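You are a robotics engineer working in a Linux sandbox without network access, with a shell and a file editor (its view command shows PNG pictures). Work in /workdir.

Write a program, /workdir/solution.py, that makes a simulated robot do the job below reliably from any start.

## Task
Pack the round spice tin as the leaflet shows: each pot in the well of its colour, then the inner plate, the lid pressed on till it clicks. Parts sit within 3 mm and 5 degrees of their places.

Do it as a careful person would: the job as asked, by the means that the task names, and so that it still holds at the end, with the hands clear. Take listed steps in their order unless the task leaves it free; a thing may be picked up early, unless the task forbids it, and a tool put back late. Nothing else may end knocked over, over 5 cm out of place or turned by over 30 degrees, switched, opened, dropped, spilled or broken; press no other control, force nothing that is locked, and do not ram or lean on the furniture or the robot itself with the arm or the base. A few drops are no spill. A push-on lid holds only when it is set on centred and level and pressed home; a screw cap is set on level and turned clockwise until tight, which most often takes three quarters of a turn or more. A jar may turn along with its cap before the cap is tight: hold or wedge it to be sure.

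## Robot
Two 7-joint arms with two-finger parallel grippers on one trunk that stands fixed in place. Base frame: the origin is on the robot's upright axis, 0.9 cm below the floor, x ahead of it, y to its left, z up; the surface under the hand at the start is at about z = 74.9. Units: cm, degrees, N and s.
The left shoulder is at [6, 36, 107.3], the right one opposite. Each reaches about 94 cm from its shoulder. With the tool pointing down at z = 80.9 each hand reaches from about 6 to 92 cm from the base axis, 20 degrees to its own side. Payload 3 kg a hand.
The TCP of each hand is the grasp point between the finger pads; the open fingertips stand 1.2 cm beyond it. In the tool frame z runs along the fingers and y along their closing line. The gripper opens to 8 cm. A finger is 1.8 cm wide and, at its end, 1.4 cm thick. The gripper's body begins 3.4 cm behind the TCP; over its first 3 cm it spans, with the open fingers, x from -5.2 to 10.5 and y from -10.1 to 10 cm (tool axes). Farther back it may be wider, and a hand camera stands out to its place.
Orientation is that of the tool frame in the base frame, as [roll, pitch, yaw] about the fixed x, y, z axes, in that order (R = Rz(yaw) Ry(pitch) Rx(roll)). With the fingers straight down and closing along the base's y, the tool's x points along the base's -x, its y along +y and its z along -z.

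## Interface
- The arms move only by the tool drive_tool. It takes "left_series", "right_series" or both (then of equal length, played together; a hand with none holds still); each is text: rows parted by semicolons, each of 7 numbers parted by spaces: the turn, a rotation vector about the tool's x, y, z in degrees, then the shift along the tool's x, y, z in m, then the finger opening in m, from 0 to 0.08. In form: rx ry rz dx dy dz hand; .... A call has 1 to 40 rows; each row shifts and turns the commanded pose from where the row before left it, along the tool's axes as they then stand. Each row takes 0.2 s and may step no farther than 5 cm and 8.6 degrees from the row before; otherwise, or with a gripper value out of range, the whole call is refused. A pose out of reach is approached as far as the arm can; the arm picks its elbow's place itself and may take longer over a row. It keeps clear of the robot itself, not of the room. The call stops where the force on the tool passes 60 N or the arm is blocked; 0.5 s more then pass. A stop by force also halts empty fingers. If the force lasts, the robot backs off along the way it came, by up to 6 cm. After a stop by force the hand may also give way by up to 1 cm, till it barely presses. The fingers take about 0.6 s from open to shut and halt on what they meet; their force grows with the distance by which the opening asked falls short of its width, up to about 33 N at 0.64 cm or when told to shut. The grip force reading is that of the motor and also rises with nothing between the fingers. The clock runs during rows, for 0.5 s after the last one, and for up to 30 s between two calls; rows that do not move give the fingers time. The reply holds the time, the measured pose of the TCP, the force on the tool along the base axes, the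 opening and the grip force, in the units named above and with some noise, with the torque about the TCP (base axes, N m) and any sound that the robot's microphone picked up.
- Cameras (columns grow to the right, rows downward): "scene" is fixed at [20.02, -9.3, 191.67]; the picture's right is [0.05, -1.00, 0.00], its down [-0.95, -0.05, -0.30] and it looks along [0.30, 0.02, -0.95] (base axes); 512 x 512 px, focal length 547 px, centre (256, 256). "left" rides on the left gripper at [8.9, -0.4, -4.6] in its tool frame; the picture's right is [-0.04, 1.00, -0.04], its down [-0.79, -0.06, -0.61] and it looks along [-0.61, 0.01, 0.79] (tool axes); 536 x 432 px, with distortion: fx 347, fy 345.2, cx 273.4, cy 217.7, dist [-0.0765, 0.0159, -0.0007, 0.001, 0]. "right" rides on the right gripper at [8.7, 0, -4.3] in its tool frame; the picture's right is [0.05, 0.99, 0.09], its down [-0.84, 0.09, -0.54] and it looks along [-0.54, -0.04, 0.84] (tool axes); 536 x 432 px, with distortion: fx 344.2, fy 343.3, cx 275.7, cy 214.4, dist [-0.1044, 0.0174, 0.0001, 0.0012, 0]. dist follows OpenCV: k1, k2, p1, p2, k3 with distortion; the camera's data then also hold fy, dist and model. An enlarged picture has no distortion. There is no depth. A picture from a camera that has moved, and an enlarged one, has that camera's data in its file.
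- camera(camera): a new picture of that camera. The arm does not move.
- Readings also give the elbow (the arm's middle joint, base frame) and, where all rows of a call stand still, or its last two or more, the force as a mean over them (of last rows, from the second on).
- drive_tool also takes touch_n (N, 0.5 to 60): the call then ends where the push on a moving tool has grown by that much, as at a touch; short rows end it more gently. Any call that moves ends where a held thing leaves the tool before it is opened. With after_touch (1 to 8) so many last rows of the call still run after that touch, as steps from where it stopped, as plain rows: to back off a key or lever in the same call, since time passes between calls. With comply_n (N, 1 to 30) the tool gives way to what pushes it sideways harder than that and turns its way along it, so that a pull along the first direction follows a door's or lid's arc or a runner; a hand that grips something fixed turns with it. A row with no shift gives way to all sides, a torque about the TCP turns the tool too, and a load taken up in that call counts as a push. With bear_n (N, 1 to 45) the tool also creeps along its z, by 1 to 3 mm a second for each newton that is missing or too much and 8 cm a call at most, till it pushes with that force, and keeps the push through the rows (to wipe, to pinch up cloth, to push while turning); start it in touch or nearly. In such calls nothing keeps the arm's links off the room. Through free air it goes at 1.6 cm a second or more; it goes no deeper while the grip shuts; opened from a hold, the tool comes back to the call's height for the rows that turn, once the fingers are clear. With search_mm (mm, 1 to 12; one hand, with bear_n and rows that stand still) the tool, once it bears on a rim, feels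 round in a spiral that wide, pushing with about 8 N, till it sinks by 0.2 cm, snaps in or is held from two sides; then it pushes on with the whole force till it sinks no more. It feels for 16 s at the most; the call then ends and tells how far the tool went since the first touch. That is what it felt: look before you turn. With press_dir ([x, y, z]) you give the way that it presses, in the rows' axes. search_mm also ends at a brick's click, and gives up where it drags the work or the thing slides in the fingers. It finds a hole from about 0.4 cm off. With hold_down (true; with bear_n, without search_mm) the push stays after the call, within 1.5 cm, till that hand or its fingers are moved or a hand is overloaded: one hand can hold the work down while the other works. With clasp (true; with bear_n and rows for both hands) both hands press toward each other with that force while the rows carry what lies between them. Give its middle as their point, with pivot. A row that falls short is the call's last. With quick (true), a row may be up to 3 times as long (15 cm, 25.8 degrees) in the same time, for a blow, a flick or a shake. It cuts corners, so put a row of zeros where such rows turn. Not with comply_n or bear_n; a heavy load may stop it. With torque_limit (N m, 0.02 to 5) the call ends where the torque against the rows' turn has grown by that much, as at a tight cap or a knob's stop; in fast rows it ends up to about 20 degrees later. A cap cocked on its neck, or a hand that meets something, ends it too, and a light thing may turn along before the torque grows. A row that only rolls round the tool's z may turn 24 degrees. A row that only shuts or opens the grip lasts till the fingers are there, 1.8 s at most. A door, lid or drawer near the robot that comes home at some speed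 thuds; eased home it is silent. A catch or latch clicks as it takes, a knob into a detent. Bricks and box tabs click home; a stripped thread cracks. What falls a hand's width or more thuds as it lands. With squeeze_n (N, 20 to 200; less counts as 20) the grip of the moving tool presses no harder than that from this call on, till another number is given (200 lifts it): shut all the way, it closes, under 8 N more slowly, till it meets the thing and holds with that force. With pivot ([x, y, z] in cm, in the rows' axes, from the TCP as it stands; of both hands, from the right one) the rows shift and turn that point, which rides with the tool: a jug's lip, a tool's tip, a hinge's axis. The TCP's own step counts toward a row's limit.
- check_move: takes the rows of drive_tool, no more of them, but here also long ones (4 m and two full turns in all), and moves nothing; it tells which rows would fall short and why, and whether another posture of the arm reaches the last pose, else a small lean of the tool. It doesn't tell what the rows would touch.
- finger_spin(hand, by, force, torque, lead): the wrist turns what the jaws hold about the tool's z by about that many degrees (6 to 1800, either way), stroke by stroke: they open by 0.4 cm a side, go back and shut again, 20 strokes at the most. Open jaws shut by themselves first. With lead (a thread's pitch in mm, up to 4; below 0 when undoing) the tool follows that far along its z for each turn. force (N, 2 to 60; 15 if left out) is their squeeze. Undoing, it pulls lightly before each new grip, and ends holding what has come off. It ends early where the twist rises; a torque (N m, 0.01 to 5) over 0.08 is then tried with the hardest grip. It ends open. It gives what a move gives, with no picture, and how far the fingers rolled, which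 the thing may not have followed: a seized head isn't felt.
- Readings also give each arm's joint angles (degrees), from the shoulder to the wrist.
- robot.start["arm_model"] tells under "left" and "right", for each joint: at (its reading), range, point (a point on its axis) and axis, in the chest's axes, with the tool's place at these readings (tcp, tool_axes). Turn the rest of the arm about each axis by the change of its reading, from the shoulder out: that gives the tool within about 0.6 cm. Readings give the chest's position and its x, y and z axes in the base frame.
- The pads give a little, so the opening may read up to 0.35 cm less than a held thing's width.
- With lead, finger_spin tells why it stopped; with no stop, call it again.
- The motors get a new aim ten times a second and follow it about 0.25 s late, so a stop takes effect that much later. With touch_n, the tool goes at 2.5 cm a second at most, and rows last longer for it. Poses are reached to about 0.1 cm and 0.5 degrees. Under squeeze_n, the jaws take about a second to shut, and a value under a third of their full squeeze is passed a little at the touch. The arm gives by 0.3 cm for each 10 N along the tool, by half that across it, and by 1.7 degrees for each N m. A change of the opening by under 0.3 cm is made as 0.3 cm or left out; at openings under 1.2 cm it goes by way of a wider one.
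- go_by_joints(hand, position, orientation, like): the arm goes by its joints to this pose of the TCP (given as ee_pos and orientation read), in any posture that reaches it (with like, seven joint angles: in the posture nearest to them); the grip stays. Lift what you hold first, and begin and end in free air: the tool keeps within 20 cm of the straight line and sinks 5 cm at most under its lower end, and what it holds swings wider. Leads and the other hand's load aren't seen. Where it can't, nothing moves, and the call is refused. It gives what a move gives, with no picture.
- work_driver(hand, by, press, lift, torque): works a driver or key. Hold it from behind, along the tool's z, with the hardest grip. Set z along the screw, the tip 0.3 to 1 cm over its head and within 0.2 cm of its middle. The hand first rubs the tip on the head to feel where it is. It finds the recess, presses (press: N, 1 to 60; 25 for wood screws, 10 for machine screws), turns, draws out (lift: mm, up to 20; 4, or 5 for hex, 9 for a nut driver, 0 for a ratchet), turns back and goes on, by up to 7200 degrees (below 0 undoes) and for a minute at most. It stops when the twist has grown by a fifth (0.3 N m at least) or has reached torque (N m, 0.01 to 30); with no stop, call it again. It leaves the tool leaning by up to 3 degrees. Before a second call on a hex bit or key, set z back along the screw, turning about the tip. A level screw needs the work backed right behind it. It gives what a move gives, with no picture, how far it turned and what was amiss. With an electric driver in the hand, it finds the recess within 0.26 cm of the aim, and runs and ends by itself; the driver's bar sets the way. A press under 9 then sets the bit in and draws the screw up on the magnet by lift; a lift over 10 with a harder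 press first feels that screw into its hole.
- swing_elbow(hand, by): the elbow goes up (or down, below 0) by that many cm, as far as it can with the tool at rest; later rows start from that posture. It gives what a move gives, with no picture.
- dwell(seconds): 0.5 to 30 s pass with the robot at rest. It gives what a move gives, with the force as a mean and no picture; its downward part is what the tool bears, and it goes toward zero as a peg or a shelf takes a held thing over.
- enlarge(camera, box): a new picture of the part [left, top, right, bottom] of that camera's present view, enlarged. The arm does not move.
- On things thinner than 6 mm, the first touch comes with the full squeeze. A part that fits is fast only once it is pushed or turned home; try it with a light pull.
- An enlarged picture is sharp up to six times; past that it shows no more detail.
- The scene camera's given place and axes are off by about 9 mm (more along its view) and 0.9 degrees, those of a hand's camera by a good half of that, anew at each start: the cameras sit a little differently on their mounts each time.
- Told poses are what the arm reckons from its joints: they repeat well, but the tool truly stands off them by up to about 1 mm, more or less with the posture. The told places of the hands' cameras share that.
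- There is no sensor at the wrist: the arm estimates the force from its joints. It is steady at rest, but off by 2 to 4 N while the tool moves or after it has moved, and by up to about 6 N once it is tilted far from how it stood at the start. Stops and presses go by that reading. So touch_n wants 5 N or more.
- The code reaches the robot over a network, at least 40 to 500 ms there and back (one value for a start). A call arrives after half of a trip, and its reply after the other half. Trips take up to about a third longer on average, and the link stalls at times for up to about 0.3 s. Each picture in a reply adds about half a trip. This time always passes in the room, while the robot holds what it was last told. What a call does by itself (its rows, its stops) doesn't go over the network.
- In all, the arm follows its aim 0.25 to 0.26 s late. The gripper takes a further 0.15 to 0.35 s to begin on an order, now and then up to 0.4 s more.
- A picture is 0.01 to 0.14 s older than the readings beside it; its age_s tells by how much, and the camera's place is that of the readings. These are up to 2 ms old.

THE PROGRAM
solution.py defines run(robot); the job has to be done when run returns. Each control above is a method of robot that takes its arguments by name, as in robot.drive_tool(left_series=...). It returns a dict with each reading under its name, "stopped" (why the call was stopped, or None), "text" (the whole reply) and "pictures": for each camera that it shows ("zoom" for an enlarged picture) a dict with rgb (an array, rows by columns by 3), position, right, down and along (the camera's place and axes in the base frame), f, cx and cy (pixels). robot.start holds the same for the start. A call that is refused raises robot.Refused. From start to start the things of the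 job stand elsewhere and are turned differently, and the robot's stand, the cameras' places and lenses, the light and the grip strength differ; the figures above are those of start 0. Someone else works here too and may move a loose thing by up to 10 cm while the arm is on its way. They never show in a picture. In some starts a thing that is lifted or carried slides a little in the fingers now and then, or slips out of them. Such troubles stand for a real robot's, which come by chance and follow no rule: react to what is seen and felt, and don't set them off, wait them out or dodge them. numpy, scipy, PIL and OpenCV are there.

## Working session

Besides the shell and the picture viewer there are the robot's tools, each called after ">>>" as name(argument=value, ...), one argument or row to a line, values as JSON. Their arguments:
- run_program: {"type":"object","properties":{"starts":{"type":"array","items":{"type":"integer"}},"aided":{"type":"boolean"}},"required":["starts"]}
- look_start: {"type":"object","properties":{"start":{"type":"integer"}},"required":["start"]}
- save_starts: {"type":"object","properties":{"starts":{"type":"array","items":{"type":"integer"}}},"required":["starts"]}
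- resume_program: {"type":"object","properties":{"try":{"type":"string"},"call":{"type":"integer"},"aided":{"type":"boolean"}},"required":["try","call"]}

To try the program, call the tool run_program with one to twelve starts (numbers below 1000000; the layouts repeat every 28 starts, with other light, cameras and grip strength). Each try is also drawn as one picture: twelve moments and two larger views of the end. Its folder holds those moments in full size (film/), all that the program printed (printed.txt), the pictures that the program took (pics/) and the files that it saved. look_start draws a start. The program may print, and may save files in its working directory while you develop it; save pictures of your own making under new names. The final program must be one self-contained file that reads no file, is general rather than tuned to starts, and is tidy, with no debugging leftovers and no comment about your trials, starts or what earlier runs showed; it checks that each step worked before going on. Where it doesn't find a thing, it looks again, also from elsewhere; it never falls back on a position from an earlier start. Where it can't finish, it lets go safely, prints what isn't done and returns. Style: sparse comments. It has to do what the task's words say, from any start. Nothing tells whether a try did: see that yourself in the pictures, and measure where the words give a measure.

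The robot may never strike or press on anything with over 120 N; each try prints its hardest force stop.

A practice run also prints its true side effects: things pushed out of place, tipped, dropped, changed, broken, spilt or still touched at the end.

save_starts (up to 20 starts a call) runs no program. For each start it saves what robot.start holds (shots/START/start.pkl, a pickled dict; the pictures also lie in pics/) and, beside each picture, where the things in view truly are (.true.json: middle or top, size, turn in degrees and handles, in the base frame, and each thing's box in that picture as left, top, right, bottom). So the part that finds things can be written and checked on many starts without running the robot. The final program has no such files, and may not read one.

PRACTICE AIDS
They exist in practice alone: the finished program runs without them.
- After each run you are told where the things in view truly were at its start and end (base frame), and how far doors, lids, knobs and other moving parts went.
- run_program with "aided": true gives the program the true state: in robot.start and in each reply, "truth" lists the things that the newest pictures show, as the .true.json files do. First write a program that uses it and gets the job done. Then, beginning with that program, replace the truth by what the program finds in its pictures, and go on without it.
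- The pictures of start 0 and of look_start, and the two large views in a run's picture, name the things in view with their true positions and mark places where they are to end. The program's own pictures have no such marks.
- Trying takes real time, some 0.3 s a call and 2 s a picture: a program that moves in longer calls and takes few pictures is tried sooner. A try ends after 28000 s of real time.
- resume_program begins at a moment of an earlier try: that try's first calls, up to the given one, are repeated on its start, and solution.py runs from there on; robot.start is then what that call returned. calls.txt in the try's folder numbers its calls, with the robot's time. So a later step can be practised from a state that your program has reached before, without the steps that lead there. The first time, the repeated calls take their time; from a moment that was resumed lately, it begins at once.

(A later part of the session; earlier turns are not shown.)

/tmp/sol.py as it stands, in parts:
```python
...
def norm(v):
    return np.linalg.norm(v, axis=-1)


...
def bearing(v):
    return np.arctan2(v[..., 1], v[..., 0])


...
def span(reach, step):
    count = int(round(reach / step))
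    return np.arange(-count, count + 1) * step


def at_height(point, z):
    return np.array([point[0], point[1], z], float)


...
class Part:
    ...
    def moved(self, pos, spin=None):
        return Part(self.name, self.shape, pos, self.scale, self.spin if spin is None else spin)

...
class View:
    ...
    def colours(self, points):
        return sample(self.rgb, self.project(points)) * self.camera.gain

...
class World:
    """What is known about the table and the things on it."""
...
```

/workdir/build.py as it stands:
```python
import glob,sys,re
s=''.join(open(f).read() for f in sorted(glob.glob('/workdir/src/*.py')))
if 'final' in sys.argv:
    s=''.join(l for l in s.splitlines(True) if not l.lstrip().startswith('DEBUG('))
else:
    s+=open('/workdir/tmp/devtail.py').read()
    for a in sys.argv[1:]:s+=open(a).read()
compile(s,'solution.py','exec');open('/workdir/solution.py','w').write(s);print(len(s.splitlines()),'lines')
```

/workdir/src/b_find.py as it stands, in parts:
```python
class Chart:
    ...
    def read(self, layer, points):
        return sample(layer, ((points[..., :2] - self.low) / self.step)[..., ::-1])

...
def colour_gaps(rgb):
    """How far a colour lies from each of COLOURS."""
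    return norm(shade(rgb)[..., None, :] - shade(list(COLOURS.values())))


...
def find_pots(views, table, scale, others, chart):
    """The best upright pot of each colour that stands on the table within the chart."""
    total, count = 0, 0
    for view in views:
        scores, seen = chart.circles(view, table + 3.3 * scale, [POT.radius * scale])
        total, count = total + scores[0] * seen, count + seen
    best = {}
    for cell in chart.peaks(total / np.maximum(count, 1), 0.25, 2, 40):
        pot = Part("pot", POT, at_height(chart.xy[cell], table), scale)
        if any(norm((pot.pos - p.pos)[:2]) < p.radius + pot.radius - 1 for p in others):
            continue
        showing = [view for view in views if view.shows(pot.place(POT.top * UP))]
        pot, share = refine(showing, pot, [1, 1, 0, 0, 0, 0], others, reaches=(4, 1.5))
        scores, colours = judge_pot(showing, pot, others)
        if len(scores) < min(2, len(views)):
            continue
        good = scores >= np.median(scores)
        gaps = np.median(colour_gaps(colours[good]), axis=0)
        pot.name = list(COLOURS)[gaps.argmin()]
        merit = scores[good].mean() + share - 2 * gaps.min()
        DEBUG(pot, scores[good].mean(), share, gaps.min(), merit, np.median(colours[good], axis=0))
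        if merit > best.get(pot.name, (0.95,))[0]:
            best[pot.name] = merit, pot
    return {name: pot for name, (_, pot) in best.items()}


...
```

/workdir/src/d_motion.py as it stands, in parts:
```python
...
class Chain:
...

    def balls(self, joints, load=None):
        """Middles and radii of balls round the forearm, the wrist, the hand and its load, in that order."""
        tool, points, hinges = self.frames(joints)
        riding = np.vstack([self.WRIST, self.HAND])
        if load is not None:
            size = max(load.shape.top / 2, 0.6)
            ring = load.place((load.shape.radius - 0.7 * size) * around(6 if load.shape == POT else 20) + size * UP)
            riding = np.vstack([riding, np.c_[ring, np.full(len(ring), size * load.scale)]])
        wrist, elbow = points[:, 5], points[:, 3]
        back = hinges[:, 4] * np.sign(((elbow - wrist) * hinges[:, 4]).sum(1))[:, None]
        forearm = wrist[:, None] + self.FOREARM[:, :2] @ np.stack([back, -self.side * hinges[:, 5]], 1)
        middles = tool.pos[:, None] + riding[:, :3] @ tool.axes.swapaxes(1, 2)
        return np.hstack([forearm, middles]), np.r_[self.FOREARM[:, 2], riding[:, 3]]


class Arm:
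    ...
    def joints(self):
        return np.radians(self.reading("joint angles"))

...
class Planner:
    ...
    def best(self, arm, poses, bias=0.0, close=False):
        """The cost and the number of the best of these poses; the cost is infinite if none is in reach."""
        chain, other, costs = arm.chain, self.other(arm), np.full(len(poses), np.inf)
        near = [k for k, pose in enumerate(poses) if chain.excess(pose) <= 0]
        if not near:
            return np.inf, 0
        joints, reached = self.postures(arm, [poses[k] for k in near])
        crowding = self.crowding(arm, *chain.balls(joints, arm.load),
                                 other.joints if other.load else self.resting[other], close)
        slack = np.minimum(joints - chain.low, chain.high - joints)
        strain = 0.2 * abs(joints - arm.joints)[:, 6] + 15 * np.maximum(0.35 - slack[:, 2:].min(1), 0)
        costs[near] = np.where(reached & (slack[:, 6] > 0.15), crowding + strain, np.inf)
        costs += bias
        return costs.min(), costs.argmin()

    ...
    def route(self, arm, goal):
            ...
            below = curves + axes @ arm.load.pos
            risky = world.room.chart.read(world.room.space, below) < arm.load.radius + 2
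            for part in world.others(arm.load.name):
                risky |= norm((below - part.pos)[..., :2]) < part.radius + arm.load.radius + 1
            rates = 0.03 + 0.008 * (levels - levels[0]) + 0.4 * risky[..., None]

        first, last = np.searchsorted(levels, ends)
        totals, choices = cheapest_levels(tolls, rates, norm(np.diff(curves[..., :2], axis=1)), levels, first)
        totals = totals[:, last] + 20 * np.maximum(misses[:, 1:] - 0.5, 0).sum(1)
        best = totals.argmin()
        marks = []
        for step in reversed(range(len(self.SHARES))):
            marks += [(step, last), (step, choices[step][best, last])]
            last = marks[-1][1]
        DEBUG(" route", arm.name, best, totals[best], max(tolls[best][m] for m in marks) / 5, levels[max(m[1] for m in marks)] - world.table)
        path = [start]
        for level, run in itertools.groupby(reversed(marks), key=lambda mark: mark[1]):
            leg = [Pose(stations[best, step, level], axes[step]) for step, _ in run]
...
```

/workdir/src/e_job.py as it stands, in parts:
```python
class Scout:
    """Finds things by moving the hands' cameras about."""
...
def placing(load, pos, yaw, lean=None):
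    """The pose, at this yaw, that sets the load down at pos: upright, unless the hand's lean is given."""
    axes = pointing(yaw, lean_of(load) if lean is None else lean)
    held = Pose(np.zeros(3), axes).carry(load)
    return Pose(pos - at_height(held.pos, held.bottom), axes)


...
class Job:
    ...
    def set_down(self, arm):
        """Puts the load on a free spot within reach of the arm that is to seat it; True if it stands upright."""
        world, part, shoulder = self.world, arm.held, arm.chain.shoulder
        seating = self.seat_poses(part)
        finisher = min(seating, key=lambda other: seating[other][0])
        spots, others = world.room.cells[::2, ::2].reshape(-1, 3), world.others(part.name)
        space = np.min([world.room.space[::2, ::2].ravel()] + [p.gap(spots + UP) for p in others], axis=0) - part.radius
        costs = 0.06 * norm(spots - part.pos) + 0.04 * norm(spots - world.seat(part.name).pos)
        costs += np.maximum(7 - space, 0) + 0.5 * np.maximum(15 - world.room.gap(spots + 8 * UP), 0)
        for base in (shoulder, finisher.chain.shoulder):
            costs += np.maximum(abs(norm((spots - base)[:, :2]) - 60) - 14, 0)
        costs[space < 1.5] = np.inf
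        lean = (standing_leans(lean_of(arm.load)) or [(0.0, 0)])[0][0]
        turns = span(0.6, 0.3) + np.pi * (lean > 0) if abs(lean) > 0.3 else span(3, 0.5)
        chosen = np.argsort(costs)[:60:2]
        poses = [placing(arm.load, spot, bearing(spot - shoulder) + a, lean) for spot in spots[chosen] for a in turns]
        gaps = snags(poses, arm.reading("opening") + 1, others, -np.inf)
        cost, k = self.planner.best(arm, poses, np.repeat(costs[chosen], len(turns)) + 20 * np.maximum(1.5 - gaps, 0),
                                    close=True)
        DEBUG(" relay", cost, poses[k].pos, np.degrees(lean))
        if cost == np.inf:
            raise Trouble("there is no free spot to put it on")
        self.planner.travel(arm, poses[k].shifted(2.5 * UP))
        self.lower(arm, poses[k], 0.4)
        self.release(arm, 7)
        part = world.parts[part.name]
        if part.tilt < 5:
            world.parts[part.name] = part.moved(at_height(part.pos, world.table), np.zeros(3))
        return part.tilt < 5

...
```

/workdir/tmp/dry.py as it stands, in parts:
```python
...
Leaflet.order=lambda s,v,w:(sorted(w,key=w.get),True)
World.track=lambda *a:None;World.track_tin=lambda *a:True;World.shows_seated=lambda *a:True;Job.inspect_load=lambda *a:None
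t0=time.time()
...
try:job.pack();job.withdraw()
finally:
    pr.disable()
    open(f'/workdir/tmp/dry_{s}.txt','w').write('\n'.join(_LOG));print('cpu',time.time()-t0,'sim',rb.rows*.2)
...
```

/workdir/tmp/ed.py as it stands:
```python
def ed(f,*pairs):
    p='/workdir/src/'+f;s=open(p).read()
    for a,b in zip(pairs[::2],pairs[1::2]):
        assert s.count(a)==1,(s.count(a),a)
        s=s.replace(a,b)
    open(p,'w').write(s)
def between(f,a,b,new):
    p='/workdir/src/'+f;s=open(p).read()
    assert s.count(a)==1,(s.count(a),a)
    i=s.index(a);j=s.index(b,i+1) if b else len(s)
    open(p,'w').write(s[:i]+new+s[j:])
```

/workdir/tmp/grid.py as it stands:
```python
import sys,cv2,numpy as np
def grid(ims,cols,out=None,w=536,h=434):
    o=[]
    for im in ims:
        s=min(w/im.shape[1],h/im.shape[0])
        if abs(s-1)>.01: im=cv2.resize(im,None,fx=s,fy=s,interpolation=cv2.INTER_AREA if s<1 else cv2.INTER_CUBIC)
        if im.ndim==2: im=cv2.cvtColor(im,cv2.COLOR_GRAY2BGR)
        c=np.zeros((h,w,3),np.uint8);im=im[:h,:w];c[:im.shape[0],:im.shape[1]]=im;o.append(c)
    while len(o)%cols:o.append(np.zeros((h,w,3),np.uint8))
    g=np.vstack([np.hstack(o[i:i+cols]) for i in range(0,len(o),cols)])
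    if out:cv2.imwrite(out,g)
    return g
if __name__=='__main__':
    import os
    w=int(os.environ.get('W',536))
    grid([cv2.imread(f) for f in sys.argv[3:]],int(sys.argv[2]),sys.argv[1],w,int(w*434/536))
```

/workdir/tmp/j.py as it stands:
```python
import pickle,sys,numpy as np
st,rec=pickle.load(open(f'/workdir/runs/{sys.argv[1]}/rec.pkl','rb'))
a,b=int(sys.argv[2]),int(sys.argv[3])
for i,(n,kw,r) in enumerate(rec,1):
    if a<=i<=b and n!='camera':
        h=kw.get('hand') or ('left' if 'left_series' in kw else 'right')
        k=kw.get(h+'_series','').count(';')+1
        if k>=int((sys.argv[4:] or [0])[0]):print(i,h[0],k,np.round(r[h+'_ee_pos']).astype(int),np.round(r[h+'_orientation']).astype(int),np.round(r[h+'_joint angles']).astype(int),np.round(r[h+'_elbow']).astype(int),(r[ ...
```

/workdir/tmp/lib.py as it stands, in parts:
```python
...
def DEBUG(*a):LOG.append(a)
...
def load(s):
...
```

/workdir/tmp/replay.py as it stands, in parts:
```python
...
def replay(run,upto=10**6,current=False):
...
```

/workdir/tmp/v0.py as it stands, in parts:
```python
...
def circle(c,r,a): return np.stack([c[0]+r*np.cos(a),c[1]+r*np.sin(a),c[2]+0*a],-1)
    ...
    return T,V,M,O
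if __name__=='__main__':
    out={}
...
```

View /workdir/tmp/g.png

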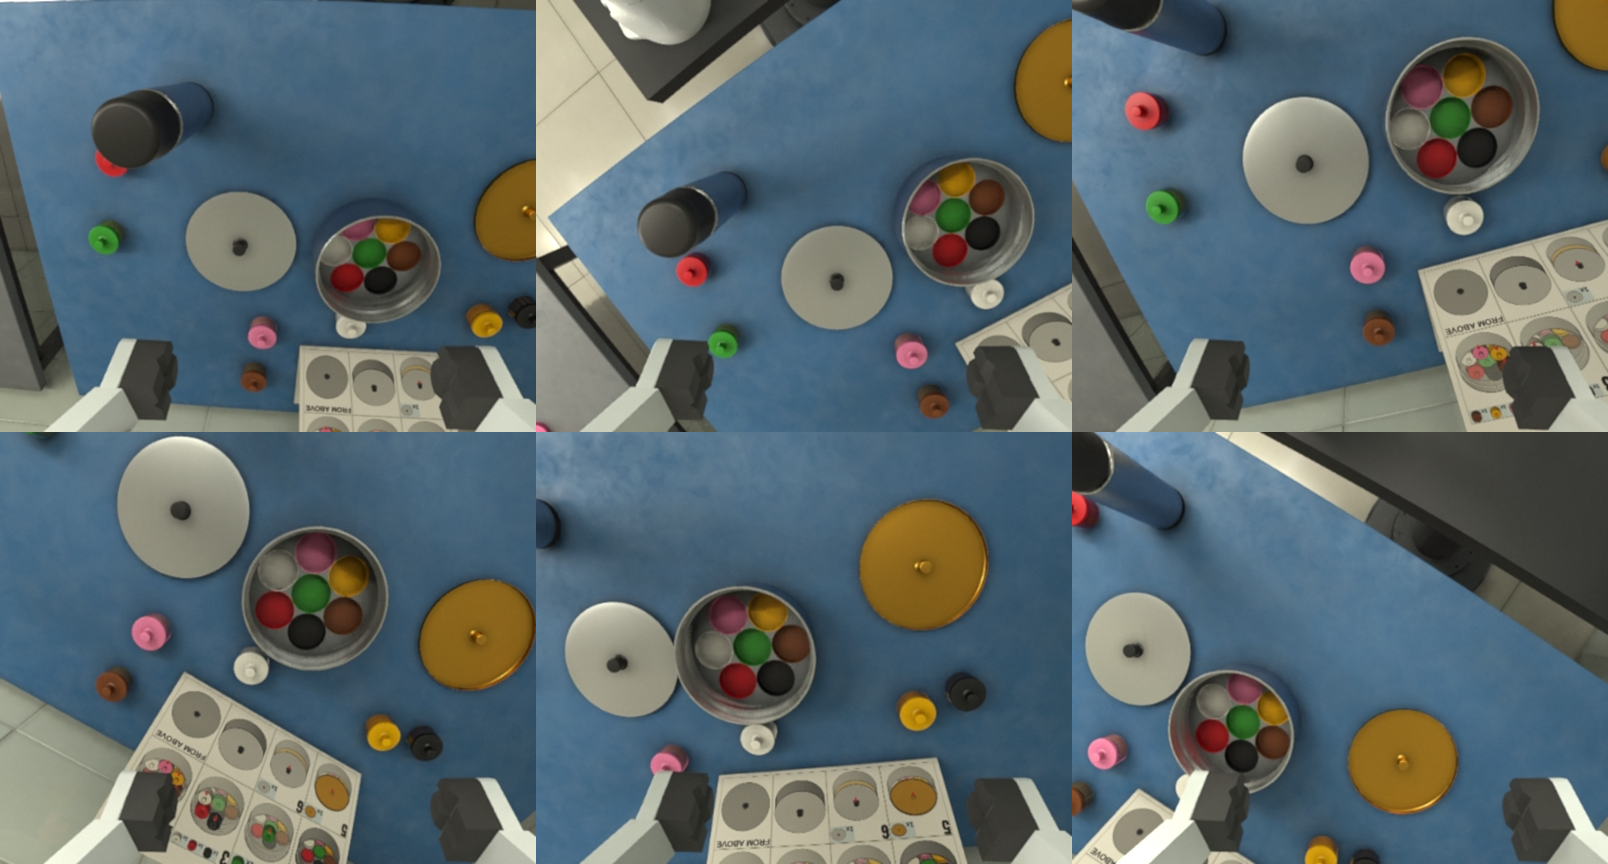

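```bash
cd /workdir/tmp; python3 - <<'E'
from ed import *
ed('b_find.py',"gaps = np.median(colour_gaps(colours[good]), axis=0)","gaps = np.quantile(colour_gaps(colours[good]), 0.3, axis=0)",
"share - 2 * gaps.min()","share - 1.5 * gaps.min()")
ed('d_motion.py',"""        slack = np.minimum(joints - chain.low, chain.high - joints)
        strain = 0.2 * abs(joints - arm.joints)[:, 6] + 15 * np.maximum(0.35 - slack[:, 2:].min(1), 0)
        costs[near] = np.where(reached & (slack[:, 6] > 0.15), crowding + strain, np.inf)
""","""        effort = chain.strain(joints) + 0.2 * abs(joints - arm.joints)[:, 6]
        costs[near] = np.where(reached, crowding + effort, np.inf)
""",
"""    def balls(self, joints, load=None):""",'''    def strain(self, joints):
        """A cost for postures near the joints' ends, and for a straight or twisted wrist."""
        slack = np.minimum(joints - self.low, self.high - joints)[..., 2:].min(-1)
        return (80 * np.maximum(0.45 - slack, 0) ** 2 + 30 * np.maximum(0.4 - joints[..., 5], 0)
                + 6 * np.maximum(abs(joints[..., 4]) - 0.9, 0))

    def balls(self, joints, load=None):''',
"""        totals = totals[:, last] + 20 * np.maximum(misses[:, 1:] - 0.5, 0).sum(1)
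""","""        totals = totals[:, last] + (20 * np.maximum(misses - 0.5, 0) + 0.5 * chain.strain(trails))[:, 1:].sum(1)
""")
ed('e_job.py',"""        turns = span(0.6, 0.3) + np.pi * (lean > 0) if abs(lean) > 0.3 else span(3, 0.5)
        chosen = np.argsort(costs)[:60:2]
        poses = [placing(arm.load, spot, bearing(spot - shoulder) + a, lean) for spot in spots[chosen] for a in turns]
""","""        chosen, turns = np.argsort(costs)[:120:4], span(3, 0.5)
        poses = [placing(arm.load, spot, yaw, lean) for spot in spots[chosen] for yaw in turns]
""")
s=open('dry.py').read()
s=s.replace("World.track=lambda","""def _s(s,n):p=W.parts[n];W.parts[n]=p.moved(at_height(p.pos,W.table),np.zeros(3));DEBUG('SEARCH',n)
Scout.search=_s
World.track=lambda""").replace("finally:\n","except Trouble as e:print('Trouble',e)\nfinally:\n")
open('dry.py','w').write(s)
open('dall','w').write('''cd /workdir/tmp; for s in "$@"; do echo $s; done | xargs -P2 -I{} sh -c 'timeout 300 python3 dry.py {} 2>&1 | tail -3 | tr "\\n" " " | sed "s/^/{} /"; echo miss $(grep -c MISS dry_{}.txt)'
for s in "$@"; do awk -v s=$s '($2=="grasp"&&$4>17)||($2=="relay"&&$3>8)||($2=="route"&&$6>4&&NR>4){print s,$0}' dry_$s.txt; done
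''')
E
bash dall 010_start{1,2,3,4,5,6,7,8,9,10,11,12} 009_start0
```

```text
010_start2 cpu 42.054301261901855 sim 471.5 miss 0
010_start1 cpu 53.22855567932129 sim 582.3000000000001 miss 0
010_start3 cpu 40.88892579078674 sim 433.20000000000005 miss 0
010_start4 cpu 47.65057897567749 sim 547.1 miss 0
010_start5 cpu 39.51928997039795 sim 420.0 miss 0
010_start6 cpu 48.09076929092407 sim 534.6 miss 4
010_start7 cpu 45.294328927993774 sim 423.6 miss 0
010_start8 cpu 47.84954881668091 sim 486.90000000000003 miss 0
010_start9 cpu 48.593748569488525 sim 492.1 miss 0
010_start10 cpu 42.8083918094635 sim 487.70000000000005 miss 0
010_start11 cpu 44.24691605567932 sim 526.7 miss 0
010_start12 cpu 48.94003772735596 sim 571.0 miss 1
009_start0 cpu 47.711068868637085 sim 536.1 miss 0
010_start1   0 grasp green 51.67 left 53.35 0.00 1.52 0.00 False
010_start1   0 grasp green 39.79 right 54.66 0.00 1.52 0.00 True
010_start1   0 grasp red 63.20 left -43.65 45.00 1.52 1.17 False
010_start1   0  route left 8 85.84 16.77 53.68
010_start1   0 grasp red 51.28 right 63.80 0.00 1.52 0.00 True
010_start1   0  route right 11 180.11 34.05 15.79
010_start1   0  route right 29 152.57 30.05 53.68
010_start1   0  route right 11 43.12 6.45 12.55
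010_start1   0  route left 11 51.01 9.87 53.68
010_start1   0  route left 33 173.98 12.06 36.33
010_start1   0  route right 11 64.50 10.66 13.16
010_start2   0 grasp brown 27.93 right -137.09 55.00 1.51 5.71 False
010_start3   0  route left 4 27.91 5.49 43.55
010_start3   0  route left 0 29.33 5.48 42.04
010_start6   0 grasp black 24.12 left -120.89 55.00 1.43 1.71 False
010_start6   0  route left 5 95.12 16.27 54.30
010_start6   0  route left 33 97.08 10.45 29.48
010_start6   0 grasp yellow 269.46 left -116.11 55.00 1.43 5.71 False
010_start6   0  route left 35 1287.37 168.54 27.86
010_start6   0  route left 24 3921.77 291.35 18.96
010_start6   0  route right 7 46.62 8.94 54.30
010_start6   0  route right 28 60.09 10.19 15.07
010_start8   0  route right 18 32.82 6.10 54.49
010_start8   0  route right 14 179.11 22.25 15.58
010_start8   0 grasp black 28.27 left -166.12 -8.00 1.49 0.04 False
010_start8   0  relay 10.49 [41.00 -12.00 78.73] -8.00
010_start8   0  route left 30 202.82 14.89 15.72
010_start8   0  route left 18 80.15 14.58 54.49
010_start9   0 grasp black 111.42 left -32.86 -25.00 1.39 4.37 False
010_start9   0  route left 3 53.52 8.55 53.18
010_start9   0  route left 26 549.74 49.22 19.02
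010_start9   0 grasp yellow 25.97 left -44.93 -15.00 1.39 0.14 False
010_start9   0  route left 10 92.83 18.27 15.53
010_start9   0  route left 25 127.13 17.06 11.54
010_start10   0 grasp yellow 112.56 left -0.58 -35.00 1.42 3.34 False
010_start10   0  route left 36 1026.34 120.12 53.87
010_start10   0  route left 24 4293.73 143.29 9.75
010_start10   0  route left 18 396.22 50.57 53.87
010_start11   0 grasp brown 20.76 left 71.05 45.00 1.40 1.17 False
010_start11   0  route left 24 56.66 10.90 18.57
010_start11   0  route left 24 176.67 13.00 21.69
010_start11   0  route left 30 70.48 13.14 24.26
010_start12   0 grasp red 18.55 left 28.50 -25.00 1.46 0.37 False
010_start12   0  route left 30 117.59 18.44 15.81
010_start12   0  route left 18 243.42 33.18 55.06
010_start12   0 grasp green 117.51 right -17.93 -25.00 1.46 4.37 False
010_start12   0  route right 18 168.91 26.03 26.72
010_start12   0  route right 1 1096.01 68.50 22.22
010_start12   0  route right 0 40.33 5.15 12.77
009_start0   0  route left 11 39.13 7.63 21.11
009_start0   0  route left 0 51.85 7.63 53.18
009_start0   0  route right 24 93.15 14.95 15.97
```

```bash
cd /workdir; python3 build.py
```

```text
1831 lines
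```

>>> run_program(
  starts=[1,2,6,9,10,12],
  aided=true,
)

```text
start 1: the program ran to its end; ended at 633 s after 268 calls; force stops 0; side effects: none; picture: runs/012_start1/film.png
truly, at the start (base frame, cm): round spice tin middle [57.5, 16.6, 78.6], turned 84.0 degrees; mustard pot middle [78.5, 24.7, 76.9], turned 39.0 degrees; fennel pot middle [76.6, 46.4, 76.9], turned -61.0 degrees; chilli pot middle [59.6, 51.7, 76.9], turned -120.0 degrees; turmeric pot middle [82.8, 0.8, 76.9], turned -58.0 degrees; ajwain pot middle [80.3, -16.6, 76.9], turned -55.0 degrees; salt pot middle [69.8, -21.5, 76.9], turned -162.0 degrees; rock salt pot middle [79.3, 15.7, 76.9], turned 39.0 degrees; brass inner plate middle [68.1, -7.1, 75.3], turned 12.0 degrees; spice tin lid middle [47.7, 41.7, 75.9], turned 99.0 degrees; washing-up liquid middle [36.6, 63.5, 85.5], turned 14.0 degrees
truly, at the end (base frame, cm): round spice tin middle [57.5, 16.6, 78.7], turned 84.0 degrees; spice tin lid middle [57.5, 16.6, 84.0], turned 60.0 degrees
black pot: it isn't where it was; looking again
brown pot: it slipped out of the fingers; looking again
The tin is packed and its lid has clicked.

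start 2: the program ran to its end; ended at 922 s after 342 calls; force stops 0; side effects: none; picture: runs/012_start2/film.png
truly, at the start (base frame, cm): round spice tin middle [62.7, -17.4, 78.1], turned -95.0 degrees; fennel pot middle [59.7, -65.5, 76.4], turned -118.0 degrees; salt pot middle [78.0, -19.7, 76.4], turned 110.0 degrees; chilli pot middle [44.9, -61.0, 76.4], turned 59.0 degrees; mustard pot middle [75.5, 14.9, 76.4], turned 109.0 degrees; ajwain pot middle [93.6, -39.2, 76.4], turned -111.0 degrees; turmeric pot middle [77.5, 6.8, 76.4], turned 148.0 degrees; rock salt pot middle [81.1, -37.0, 76.4], turned 51.0 degrees; brass inner plate middle [55.1, 10.4, 74.8], turned 127.0 degrees; spice tin lid middle [61.6, -40.8, 75.3], turned 71.0 degrees; vacuum flask middle [37.2, -47.8, 87.0], turned -103.0 degrees
truly, at the end (base frame, cm): round spice tin middle [62.7, -17.4, 78.1], turned -95.0 degrees; fennel pot middle [62.6, -17.5, 77.0], turned -56.0 degrees; salt pot middle [62.1, -23.8, 77.0], turned -132.0 degrees; chilli pot middle [67.9, -21.0, 77.0], turned 149.0 degrees; mustard pot middle [68.4, -14.8, 77.0], turned 134.0 degrees; ajwain pot middle [93.6, -39.2, 76.4], turned -111.0 degrees; turmeric pot middle [57.6, -13.9, 77.0], turned 136.0 degrees; rock salt pot middle [57.0, -20.1, 77.0], turned 2.0 degrees; brass inner plate middle [55.1, 10.4, 74.8], turned 127.0 degrees; spice tin lid middle [61.6, -40.8, 75.3], turned 71.0 degrees; vacuum flask middle [37.3, -47.9, 87.0], turned -104.0 degrees
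green pot: it isn't where it was; looking again
brown pot: the hand met something; looking again
brown pot: the hand met something; looking again
brown pot: the hand met something; looking again
brown pot: the hand met something; looking again
brown pot: the hand met something; looking again
brown pot: the hand met something; looking again
brown pot: the hand met something; looking again
brown pot: the hand met something; looking again
brown pot: the hand met something; looking again
brown pot: the hand met something; looking again
Stopped: the brown pot won't go in.
Not packed: brown pot, plate, lid.

start 6: the program ran to its end; ended at 604 s after 274 calls; force stops 0; side effects: none; picture: runs/012_start6/film.png
truly, at the start (base frame, cm): round spice tin middle [62.6, 3.1, 77.8], turned -83.0 degrees; mustard pot middle [49.2, 46.8, 76.2], turned 66.0 degrees; rock salt pot middle [78.3, 13.2, 76.2], turned -27.0 degrees; chilli pot middle [88.3, -24.6, 76.2], turned -162.0 degrees; ajwain pot middle [81.2, 33.2, 76.2], turned -68.0 degrees; turmeric pot middle [61.7, 55.0, 76.2], turned -42.0 degrees; salt pot middle [64.7, -36.3, 76.2], turned -137.0 degrees; fennel pot middle [49.4, -40.2, 76.2], turned 90.0 degrees; brass inner plate middle [66.6, -20.0, 74.7], turned -95.0 degrees; spice tin lid middle [55.9, 27.1, 75.2], turned 75.0 degrees; kitchen roll middle [72.7, 45.4, 85.2], turned -121.0 degrees; leaflet middle [96.2, 4.6, 86.0], turned -77.0 degrees; pepper mill middle [83.0, -41.7, 82.7], turned 52.0 degrees
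truly, at the end (base frame, cm): round spice tin middle [62.6, 3.1, 77.8], turned -83.0 degrees; spice tin lid middle [62.6, 3.1, 82.8], turned 55.0 degrees
The tin is packed and its lid has clicked.

start 9: the program ran to its end; ended at 567 s after 258 calls; force stops 0; side effects: none; picture: runs/012_start9/film.png
truly, at the start (base frame, cm): round spice tin middle [69.7, 0.1, 78.7], turned 167.0 degrees; rock salt pot middle [48.7, -47.0, 77.1], turned -118.0 degrees; fennel pot middle [64.5, -44.1, 77.1], turned 163.0 degrees; chilli pot middle [81.2, 22.3, 77.1], turned 0.0 degrees; turmeric pot middle [79.0, 36.1, 77.1], turned -45.0 degrees; mustard pot middle [92.0, 31.7, 77.1], turned -63.0 degrees; salt pot middle [82.1, -31.2, 77.1], turned -77.0 degrees; ajwain pot middle [93.1, -41.8, 77.1], turned -61.0 degrees; brass inner plate middle [58.2, 27.3, 75.7], turned 5.0 degrees; spice tin lid middle [60.3, -24.0, 76.2], turned 118.0 degrees
truly, at the end (base frame, cm): round spice tin middle [69.7, 0.1, 78.7], turned 167.0 degrees; brass inner plate middle [69.8, 0.1, 81.4], turned -15.0 degrees; spice tin lid middle [69.7, 0.1, 83.6], turned 135.0 degrees
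The tin is packed and its lid has clicked.

start 10: the program ran to its end; ended at 603 s after 264 calls; force stops 0; side effects: none; picture: runs/012_start10/film.png
truly, at the start (base frame, cm): round spice tin middle [72.4, -12.2, 78.2], turned -33.0 degrees; ajwain pot middle [89.9, -55.8, 76.6], turned -171.0 degrees; fennel pot middle [84.2, -46.6, 76.6], turned 74.0 degrees; chilli pot middle [83.7, 12.4, 76.6], turned 23.0 degrees; mustard pot middle [73.6, 16.2, 76.6], turned 72.0 degrees; salt pot middle [79.4, -36.8, 76.6], turned -168.0 degrees; turmeric pot middle [82.4, 35.5, 76.6], turned -176.0 degrees; rock salt pot middle [63.3, -62.5, 76.6], turned -42.0 degrees; brass inner plate middle [59.6, 17.4, 75.0], turned 105.0 degrees; spice tin lid middle [63.6, -38.3, 75.6], turned 84.0 degrees; water bottle middle [92.7, 24.2, 87.4], turned 156.0 degrees
truly, at the end (base frame, cm): round spice tin middle [72.4, -12.2, 78.2], turned -32.0 degrees; brass inner plate middle [72.4, -12.2, 80.9], turned 76.0 degrees; spice tin lid middle [72.4, -12.2, 83.2], turned 119.0 degrees
The tin is packed and its lid has clicked.

start 12: the program ran to its end; ended at 694 s after 336 calls; force stops 0; side effects: none; picture: runs/012_start12/film.png
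truly, at the start (base frame, cm): round spice tin middle [68.0, -19.2, 77.3], turned 16.0 degrees; mustard pot middle [85.0, -31.6, 75.6], turned -47.0 degrees; rock salt pot middle [37.6, 15.1, 75.6], turned -160.0 degrees; chilli pot middle [79.4, 14.3, 75.6], turned 45.0 degrees; ajwain pot middle [63.3, 23.6, 75.6], turned -64.0 degrees; turmeric pot middle [88.5, -44.0, 75.6], turned -41.0 degrees; salt pot middle [83.8, -18.7, 75.6], turned 56.0 degrees; fennel pot middle [88.9, -62.7, 75.6], turned -157.0 degrees; brass inner plate middle [58.8, 0.8, 74.1], turned 93.0 degrees; spice tin lid middle [61.4, -48.0, 74.6], turned -82.0 degrees; oil bottle middle [39.4, -56.2, 85.6], turned 37.0 degrees
truly, at the end (base frame, cm): round spice tin middle [68.0, -19.2, 77.3], turned 16.0 degrees; brass inner plate middle [68.0, -19.2, 80.1], turned 73.0 degrees; spice tin lid middle [68.0, -19.2, 82.4], turned -40.0 degrees
pink pot: it slipped out of the fingers; looking again
green pot: it slipped out of the fingers; looking again
yellow pot: it slipped out of the fingers; looking again
The tin is packed and its lid has clicked.
```

```bash
cd /workdir; grep -n -m1 "grasp brown" runs/012_start2/log.txt; awk '/grasp brown/{c++} c==1' runs/012_start2/log.txt | head -32 | cut -c1-200; cat > tmp/moved.py <<'E'
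import pickle,sys,numpy as np
for s in sys.argv[1:]:
    st,rec=pickle.load(open(f'/workdir/runs/{s}/rec.pkl','rb'));last={}
    for k,(n,kw,r) in enumerate(rec):
        for t in r.get('truth') or []:
            nm=t['name']
            if nm.endswith('pot') or nm in('brass inner plate','spice tin lid'):continue
            v=np.r_[t['centre'],t.get('yaw',0)]
            if nm in last and abs(v-last[nm][1]).max()>.05:print(s,nm,last[nm][0],k+1,(v-last[nm][1]).round(2))
            last[nm]=k+1,v
E
python3 tmp/moved.py 012_start{1,2,6,9,10,12}; cat > tmp/hi <<'E'
for s in "$@"; do awk -v s=$s '($2=="grasp"&&$4>17)||($2=="relay"&&$3>8)||($2=="route"&&$6>4&&NR>4)||$2=="fallen"{print s,$0}' /workdir/runs/$s/log.txt | head -12; done
E
bash tmp/hi 012_start{1,2,6,9,10,12}
```

```text
276:200 grasp brown 17.05 right -137.10 55.00 1.51 1.71 False
200 grasp brown 17.05 right -137.10 55.00 1.51 1.71 False
200  route left 0 1.97 0.00 54.36
201   drive left 25 [45.25 34.04 127.92] [0.25 0.04 -0.08] [-0.70 -0.70 0.60] 2.48
201  route right 27 3.32 0.00 54.43
202   drive right 36 [88.92 -43.53 83.56] [-0.01 0.05 0.02] [-3.40 0.80 0.10] 3.30
203  see brown 0.87 0.67 [-0.00 0.07 0.00] err[0.03 0.06 -0.08] tilt 0
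204   drive right 4 [91.93 -40.72 80.63] [0.05 0.05 -0.09] [-2.10 0.80 1.40] 3.30
205  see brown 0.86 0.76 [0.02 0.01 -0.00] err[0.05 0.07 -0.08] tilt 0
206   drive right 9 [92.65 -40.30 82.05] [-1.00 -1.17 3.00] [-2.00 0.70 -1.20] 3.30 stopped in row 5 (right hand): the arm was blocked (forearm on something outside); the commanded pose is now the mea
206 TROUBLE brown the hand met something
207   drive right 4 [92.63 -40.29 89.61] [-0.02 0.01 -0.03] [-2.10 1.30 0.30] 3.30 ['stops so far: 1']
207  look [62.73 -17.46 82.42] 1.09
207  route right 1 2.38 0.00 34.27
208   drive right 21 [61.77 -12.45 107.97] [-0.04 0.02 0.06] [-1.50 0.80 0.30] 3.30 ['stops so far: 1']
209  tin 0.83 0.82 [0.01 0.00 0.00] err[0.03 -0.06 -0.07] tilt 0
209  look [93.65 -39.13 77.64] 5.65
209  route right 0 1.43 0.00 34.33
210   drive right 38 [89.29 -40.29 97.01] [0.13 0.07 -0.12] [-1.30 2.00 -0.50] 3.30 ['stops so far: 1']
211  look [93.65 -39.13 77.64] 5.06
211  route right 3 0.53 0.00 23.49
212   drive right 37 [83.59 -36.81 97.17] [-0.02 0.06 0.04] [-0.70 1.60 -0.30] 3.30 ['stops so far: 1']
213  look [93.65 -39.13 77.64] 2.67
213  route right 13 0.92 0.01 23.53
214   drive right 27 [85.49 -41.62 97.09] [0.02 -0.04 -0.04] [-1.40 -0.50 0.70] 3.30 ['stops so far: 1']
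215  fallen brown 3 1.42 0.77 [93.69 -39.15 73.67] 1.06 err[0.05 0.03 -0.06] tilt 0
012_start1 round spice tin 73 74 [0.  0.  0.1 0. ]
012_start1 round spice tin 257 258 [ 0.   0.  -0.1  0. ]
012_start1 round spice tin 262 263 [0.  0.  0.1 0. ]
012_start2 vacuum flask 201 278 [ 0.1  0.   0.  -1. ]
012_start2 vacuum flask 321 334 [ 0.  -0.1  0.   0. ]
012_start10 round spice tin 257 258 [0. 0. 0. 1.]
012_start1  61  fallen black 3 1.29 0.85 [75.13 29.11 74.22] 0.26 err[-0.08 0.00 -0.00] tilt 0
012_start1 202  fallen brown 3 1.30 0.69 [63.64 -19.51 74.22] 2.99 err[0.02 0.15 -0.00] tilt 0
012_start2  68  fallen green 3 1.33 0.83 [57.83 -71.23 73.68] 1.93 err[-0.03 0.00 -0.05] tilt 0
012_start2 200 grasp brown 17.05 right -137.10 55.00 1.51 1.71 False
012_start2 215  fallen brown 3 1.42 0.77 [93.69 -39.15 73.67] 1.06 err[0.05 0.03 -0.06] tilt 0
012_start2 229  fallen brown 3 1.41 0.79 [93.67 -39.13 73.66] 1.13 err[0.03 0.03 -0.07] tilt 0
012_start2 243  fallen brown 3 1.41 0.78 [93.69 -39.13 73.66] 1.49 err[0.03 0.03 -0.07] tilt 0
012_start2 257  fallen brown 3 1.41 0.79 [93.68 -39.15 73.63] 1.15 err[0.04 0.01 -0.10] tilt 0
012_start2 271  fallen brown 3 1.41 0.78 [93.68 -39.15 73.67] 1.23 err[0.03 0.01 -0.05] tilt 0
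012_start2 271 grasp brown 17.78 right 27.91 -35.00 1.51 3.34 False
012_start2 285  fallen brown 3 1.41 0.76 [93.67 -39.13 73.64] 0.95 err[0.04 0.03 -0.08] tilt 0
012_start2 285 grasp brown 17.05 right -137.08 55.00 1.51 1.71 False
012_start2 299  fallen brown 3 1.42 0.80 [93.68 -39.14 73.67] 0.92 err[0.05 0.03 -0.06] tilt 0
012_start2 299 grasp brown 17.38 right -137.08 55.00 1.51 1.71 False
012_start6  80 grasp brown 93.09 left -17.07 -8.00 1.43 0.04 False
012_start6  80  route left 10 416.79 64.54 15.67
012_start6  87  route left 9 1085.22 78.87 29.65
012_start6 111  route left 19 77.67 10.83 54.25
012_start12  68  route right 1 60.56 5.18 21.48
012_start12 147  fallen pink 3 1.43 0.68 [44.25 -6.72 73.11] 1.47 err[0.01 -0.07 0.08] tilt 0
012_start12 198  fallen green 3 1.31 0.74 [82.92 -53.22 73.14] 2.68 err[0.01 -0.05 0.11] tilt 0
012_start12 266  fallen yellow 3 1.47 0.75 [77.57 -42.50 73.13] 1.48 err[0.01 -0.02 0.10] tilt 0
```

```bash
cd /workdir/tmp; cat > maps.py <<'E'
from replay import *
import cv2,numpy as np
def show(W,T,label):
    im=cv2.resize(cv2.applyColorMap(((W.room.gaps==0).sum(-1)*5.5).astype(np.uint8),cv2.COLORMAP_TURBO),None,fx=5,fy=5,interpolation=0)
    px=lambda p:(int((p[1]+90.5)*5),int((p[0]-14.5)*5))
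    for t in T.values():
        if t['name']!='leaflet':cv2.circle(im,px(t['centre']),int(t['size'][0]*2.5),(255,255,255),2)
    im=im[::-1,::-1].copy();cv2.putText(im,label,(10,25),0,.8,(255,255,255),2)
    for t in T.values():
        if t['size'][2]>9.5 and t['name']!='leaflet':
            m=np.linalg.norm(W.room.cells[...,:2]-t['centre'][:2],axis=-1)<t['size'][0]/2
            print(label,t['name'],t['size'],'map max %d median %d'%(W.room.clutter[m].max(),np.median(W.room.clutter[m])))
    return im
if __name__=='__main__':
    ims=[]
    for s in sys.argv[1:]:
        n=int([l for l in open(f'/workdir/runs/{s}/log.txt') if ' order ' in l][0].split()[0])
        g=replay(s,n);T={}
        for _,k,r in g['rec'][:n]:
            for t in r.get('truth') or []:T.setdefault(t['name'],t)
        ims.append(show(g['job'].world,T,s))
    grid(ims,3,'g.png',600,350)
E
python3 maps.py 012_start{1,2,6,9,10,12}; python3 j.py 012_start2 202 207; python3 - <<'E'
import pickle
st,rec=pickle.load(open('/workdir/runs/012_start2/rec.pkl','rb'));print(rec[205][2]['text'])
E
```

```text
012_start1 washing-up liquid [7.8, 5.0, 22.5] map max 29 median 29
012_start2 vacuum flask [7.6, 7.6, 26.5] map max 29 median 27
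012_start6 kitchen roll [11.2, 11.2, 23.0] map max 29 median 27
012_start6 pepper mill [5.6, 5.6, 18.0] map max 21 median 18
012_start10 water bottle [7.8, 7.8, 26.7] map max 27 median 23
012_start10 oil bottle [5.4, 5.4, 25.1] map max 9 median 0
012_start12 oil bottle [5.4, 5.4, 25.1] map max 29 median 25
202 r 36 [ 89 -44  84] [180 -55  43] [-18  63  14  66  65  36  72] [ 37 -44 115] 
204 r 4 [ 92 -41  81] [-180  -55   43] [-14  73  12  52  61  37  78] [ 38 -42 109] 
206 r 9 [ 93 -40  82] [179 -55  44] [-13  73  12  50  60  37  80] [ 38 -42 109] stopped in row 5 (right hand): the arm was blocked
207 r 4 [ 93 -40  90] [180 -55  43] [-13  63  11  58  60  38  84] [ 37 -42 114] 
time: 474.7
left_ee_pos: [45.28, 34.02, 127.92]
left_orientation: [179.8, -0.2, 179.8]
left_force: [0.2, -0.2, 0.7]
left_ft_torque: [-0.05, -0.03, -0.03]
left_opening: 2.48
left_grip_force: 0.0
left_joint angles: [8.3, -28.0, -3.9, 116.0, -2.0, 92.2, 4.6]
left_elbow: [-1.4, 37.59, 139.11]
right_ee_pos: [92.65, -40.3, 82.05]
right_orientation: [179.4, -55.3, 43.5]
right_force: [-2.0, 0.7, -1.2]
right_ft_torque: [-0.06, -0.18, -0.21]
right_opening: 3.3
right_grip_force: 0.1
right_joint angles: [-12.7, 73.3, 11.5, 49.8, 60.3, 37.4, 80.5]
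right_elbow: [38.22, -41.6, 108.59]
right joints allow a turn about the tool's z of: [40.0, -320.0]
the right forearm leant on something, up to 40 N
chest position: [0.0, 0.0, 107.3]
chest axes: [[1.0, 0.0, -0.0001], [0.0, 1.0, 0.0], [0.0001, 0.0, 1.0]]
stops so far: 1
stopped in row 5 (right hand): the arm was blocked (forearm on something outside); the commanded pose is now the measured one
```

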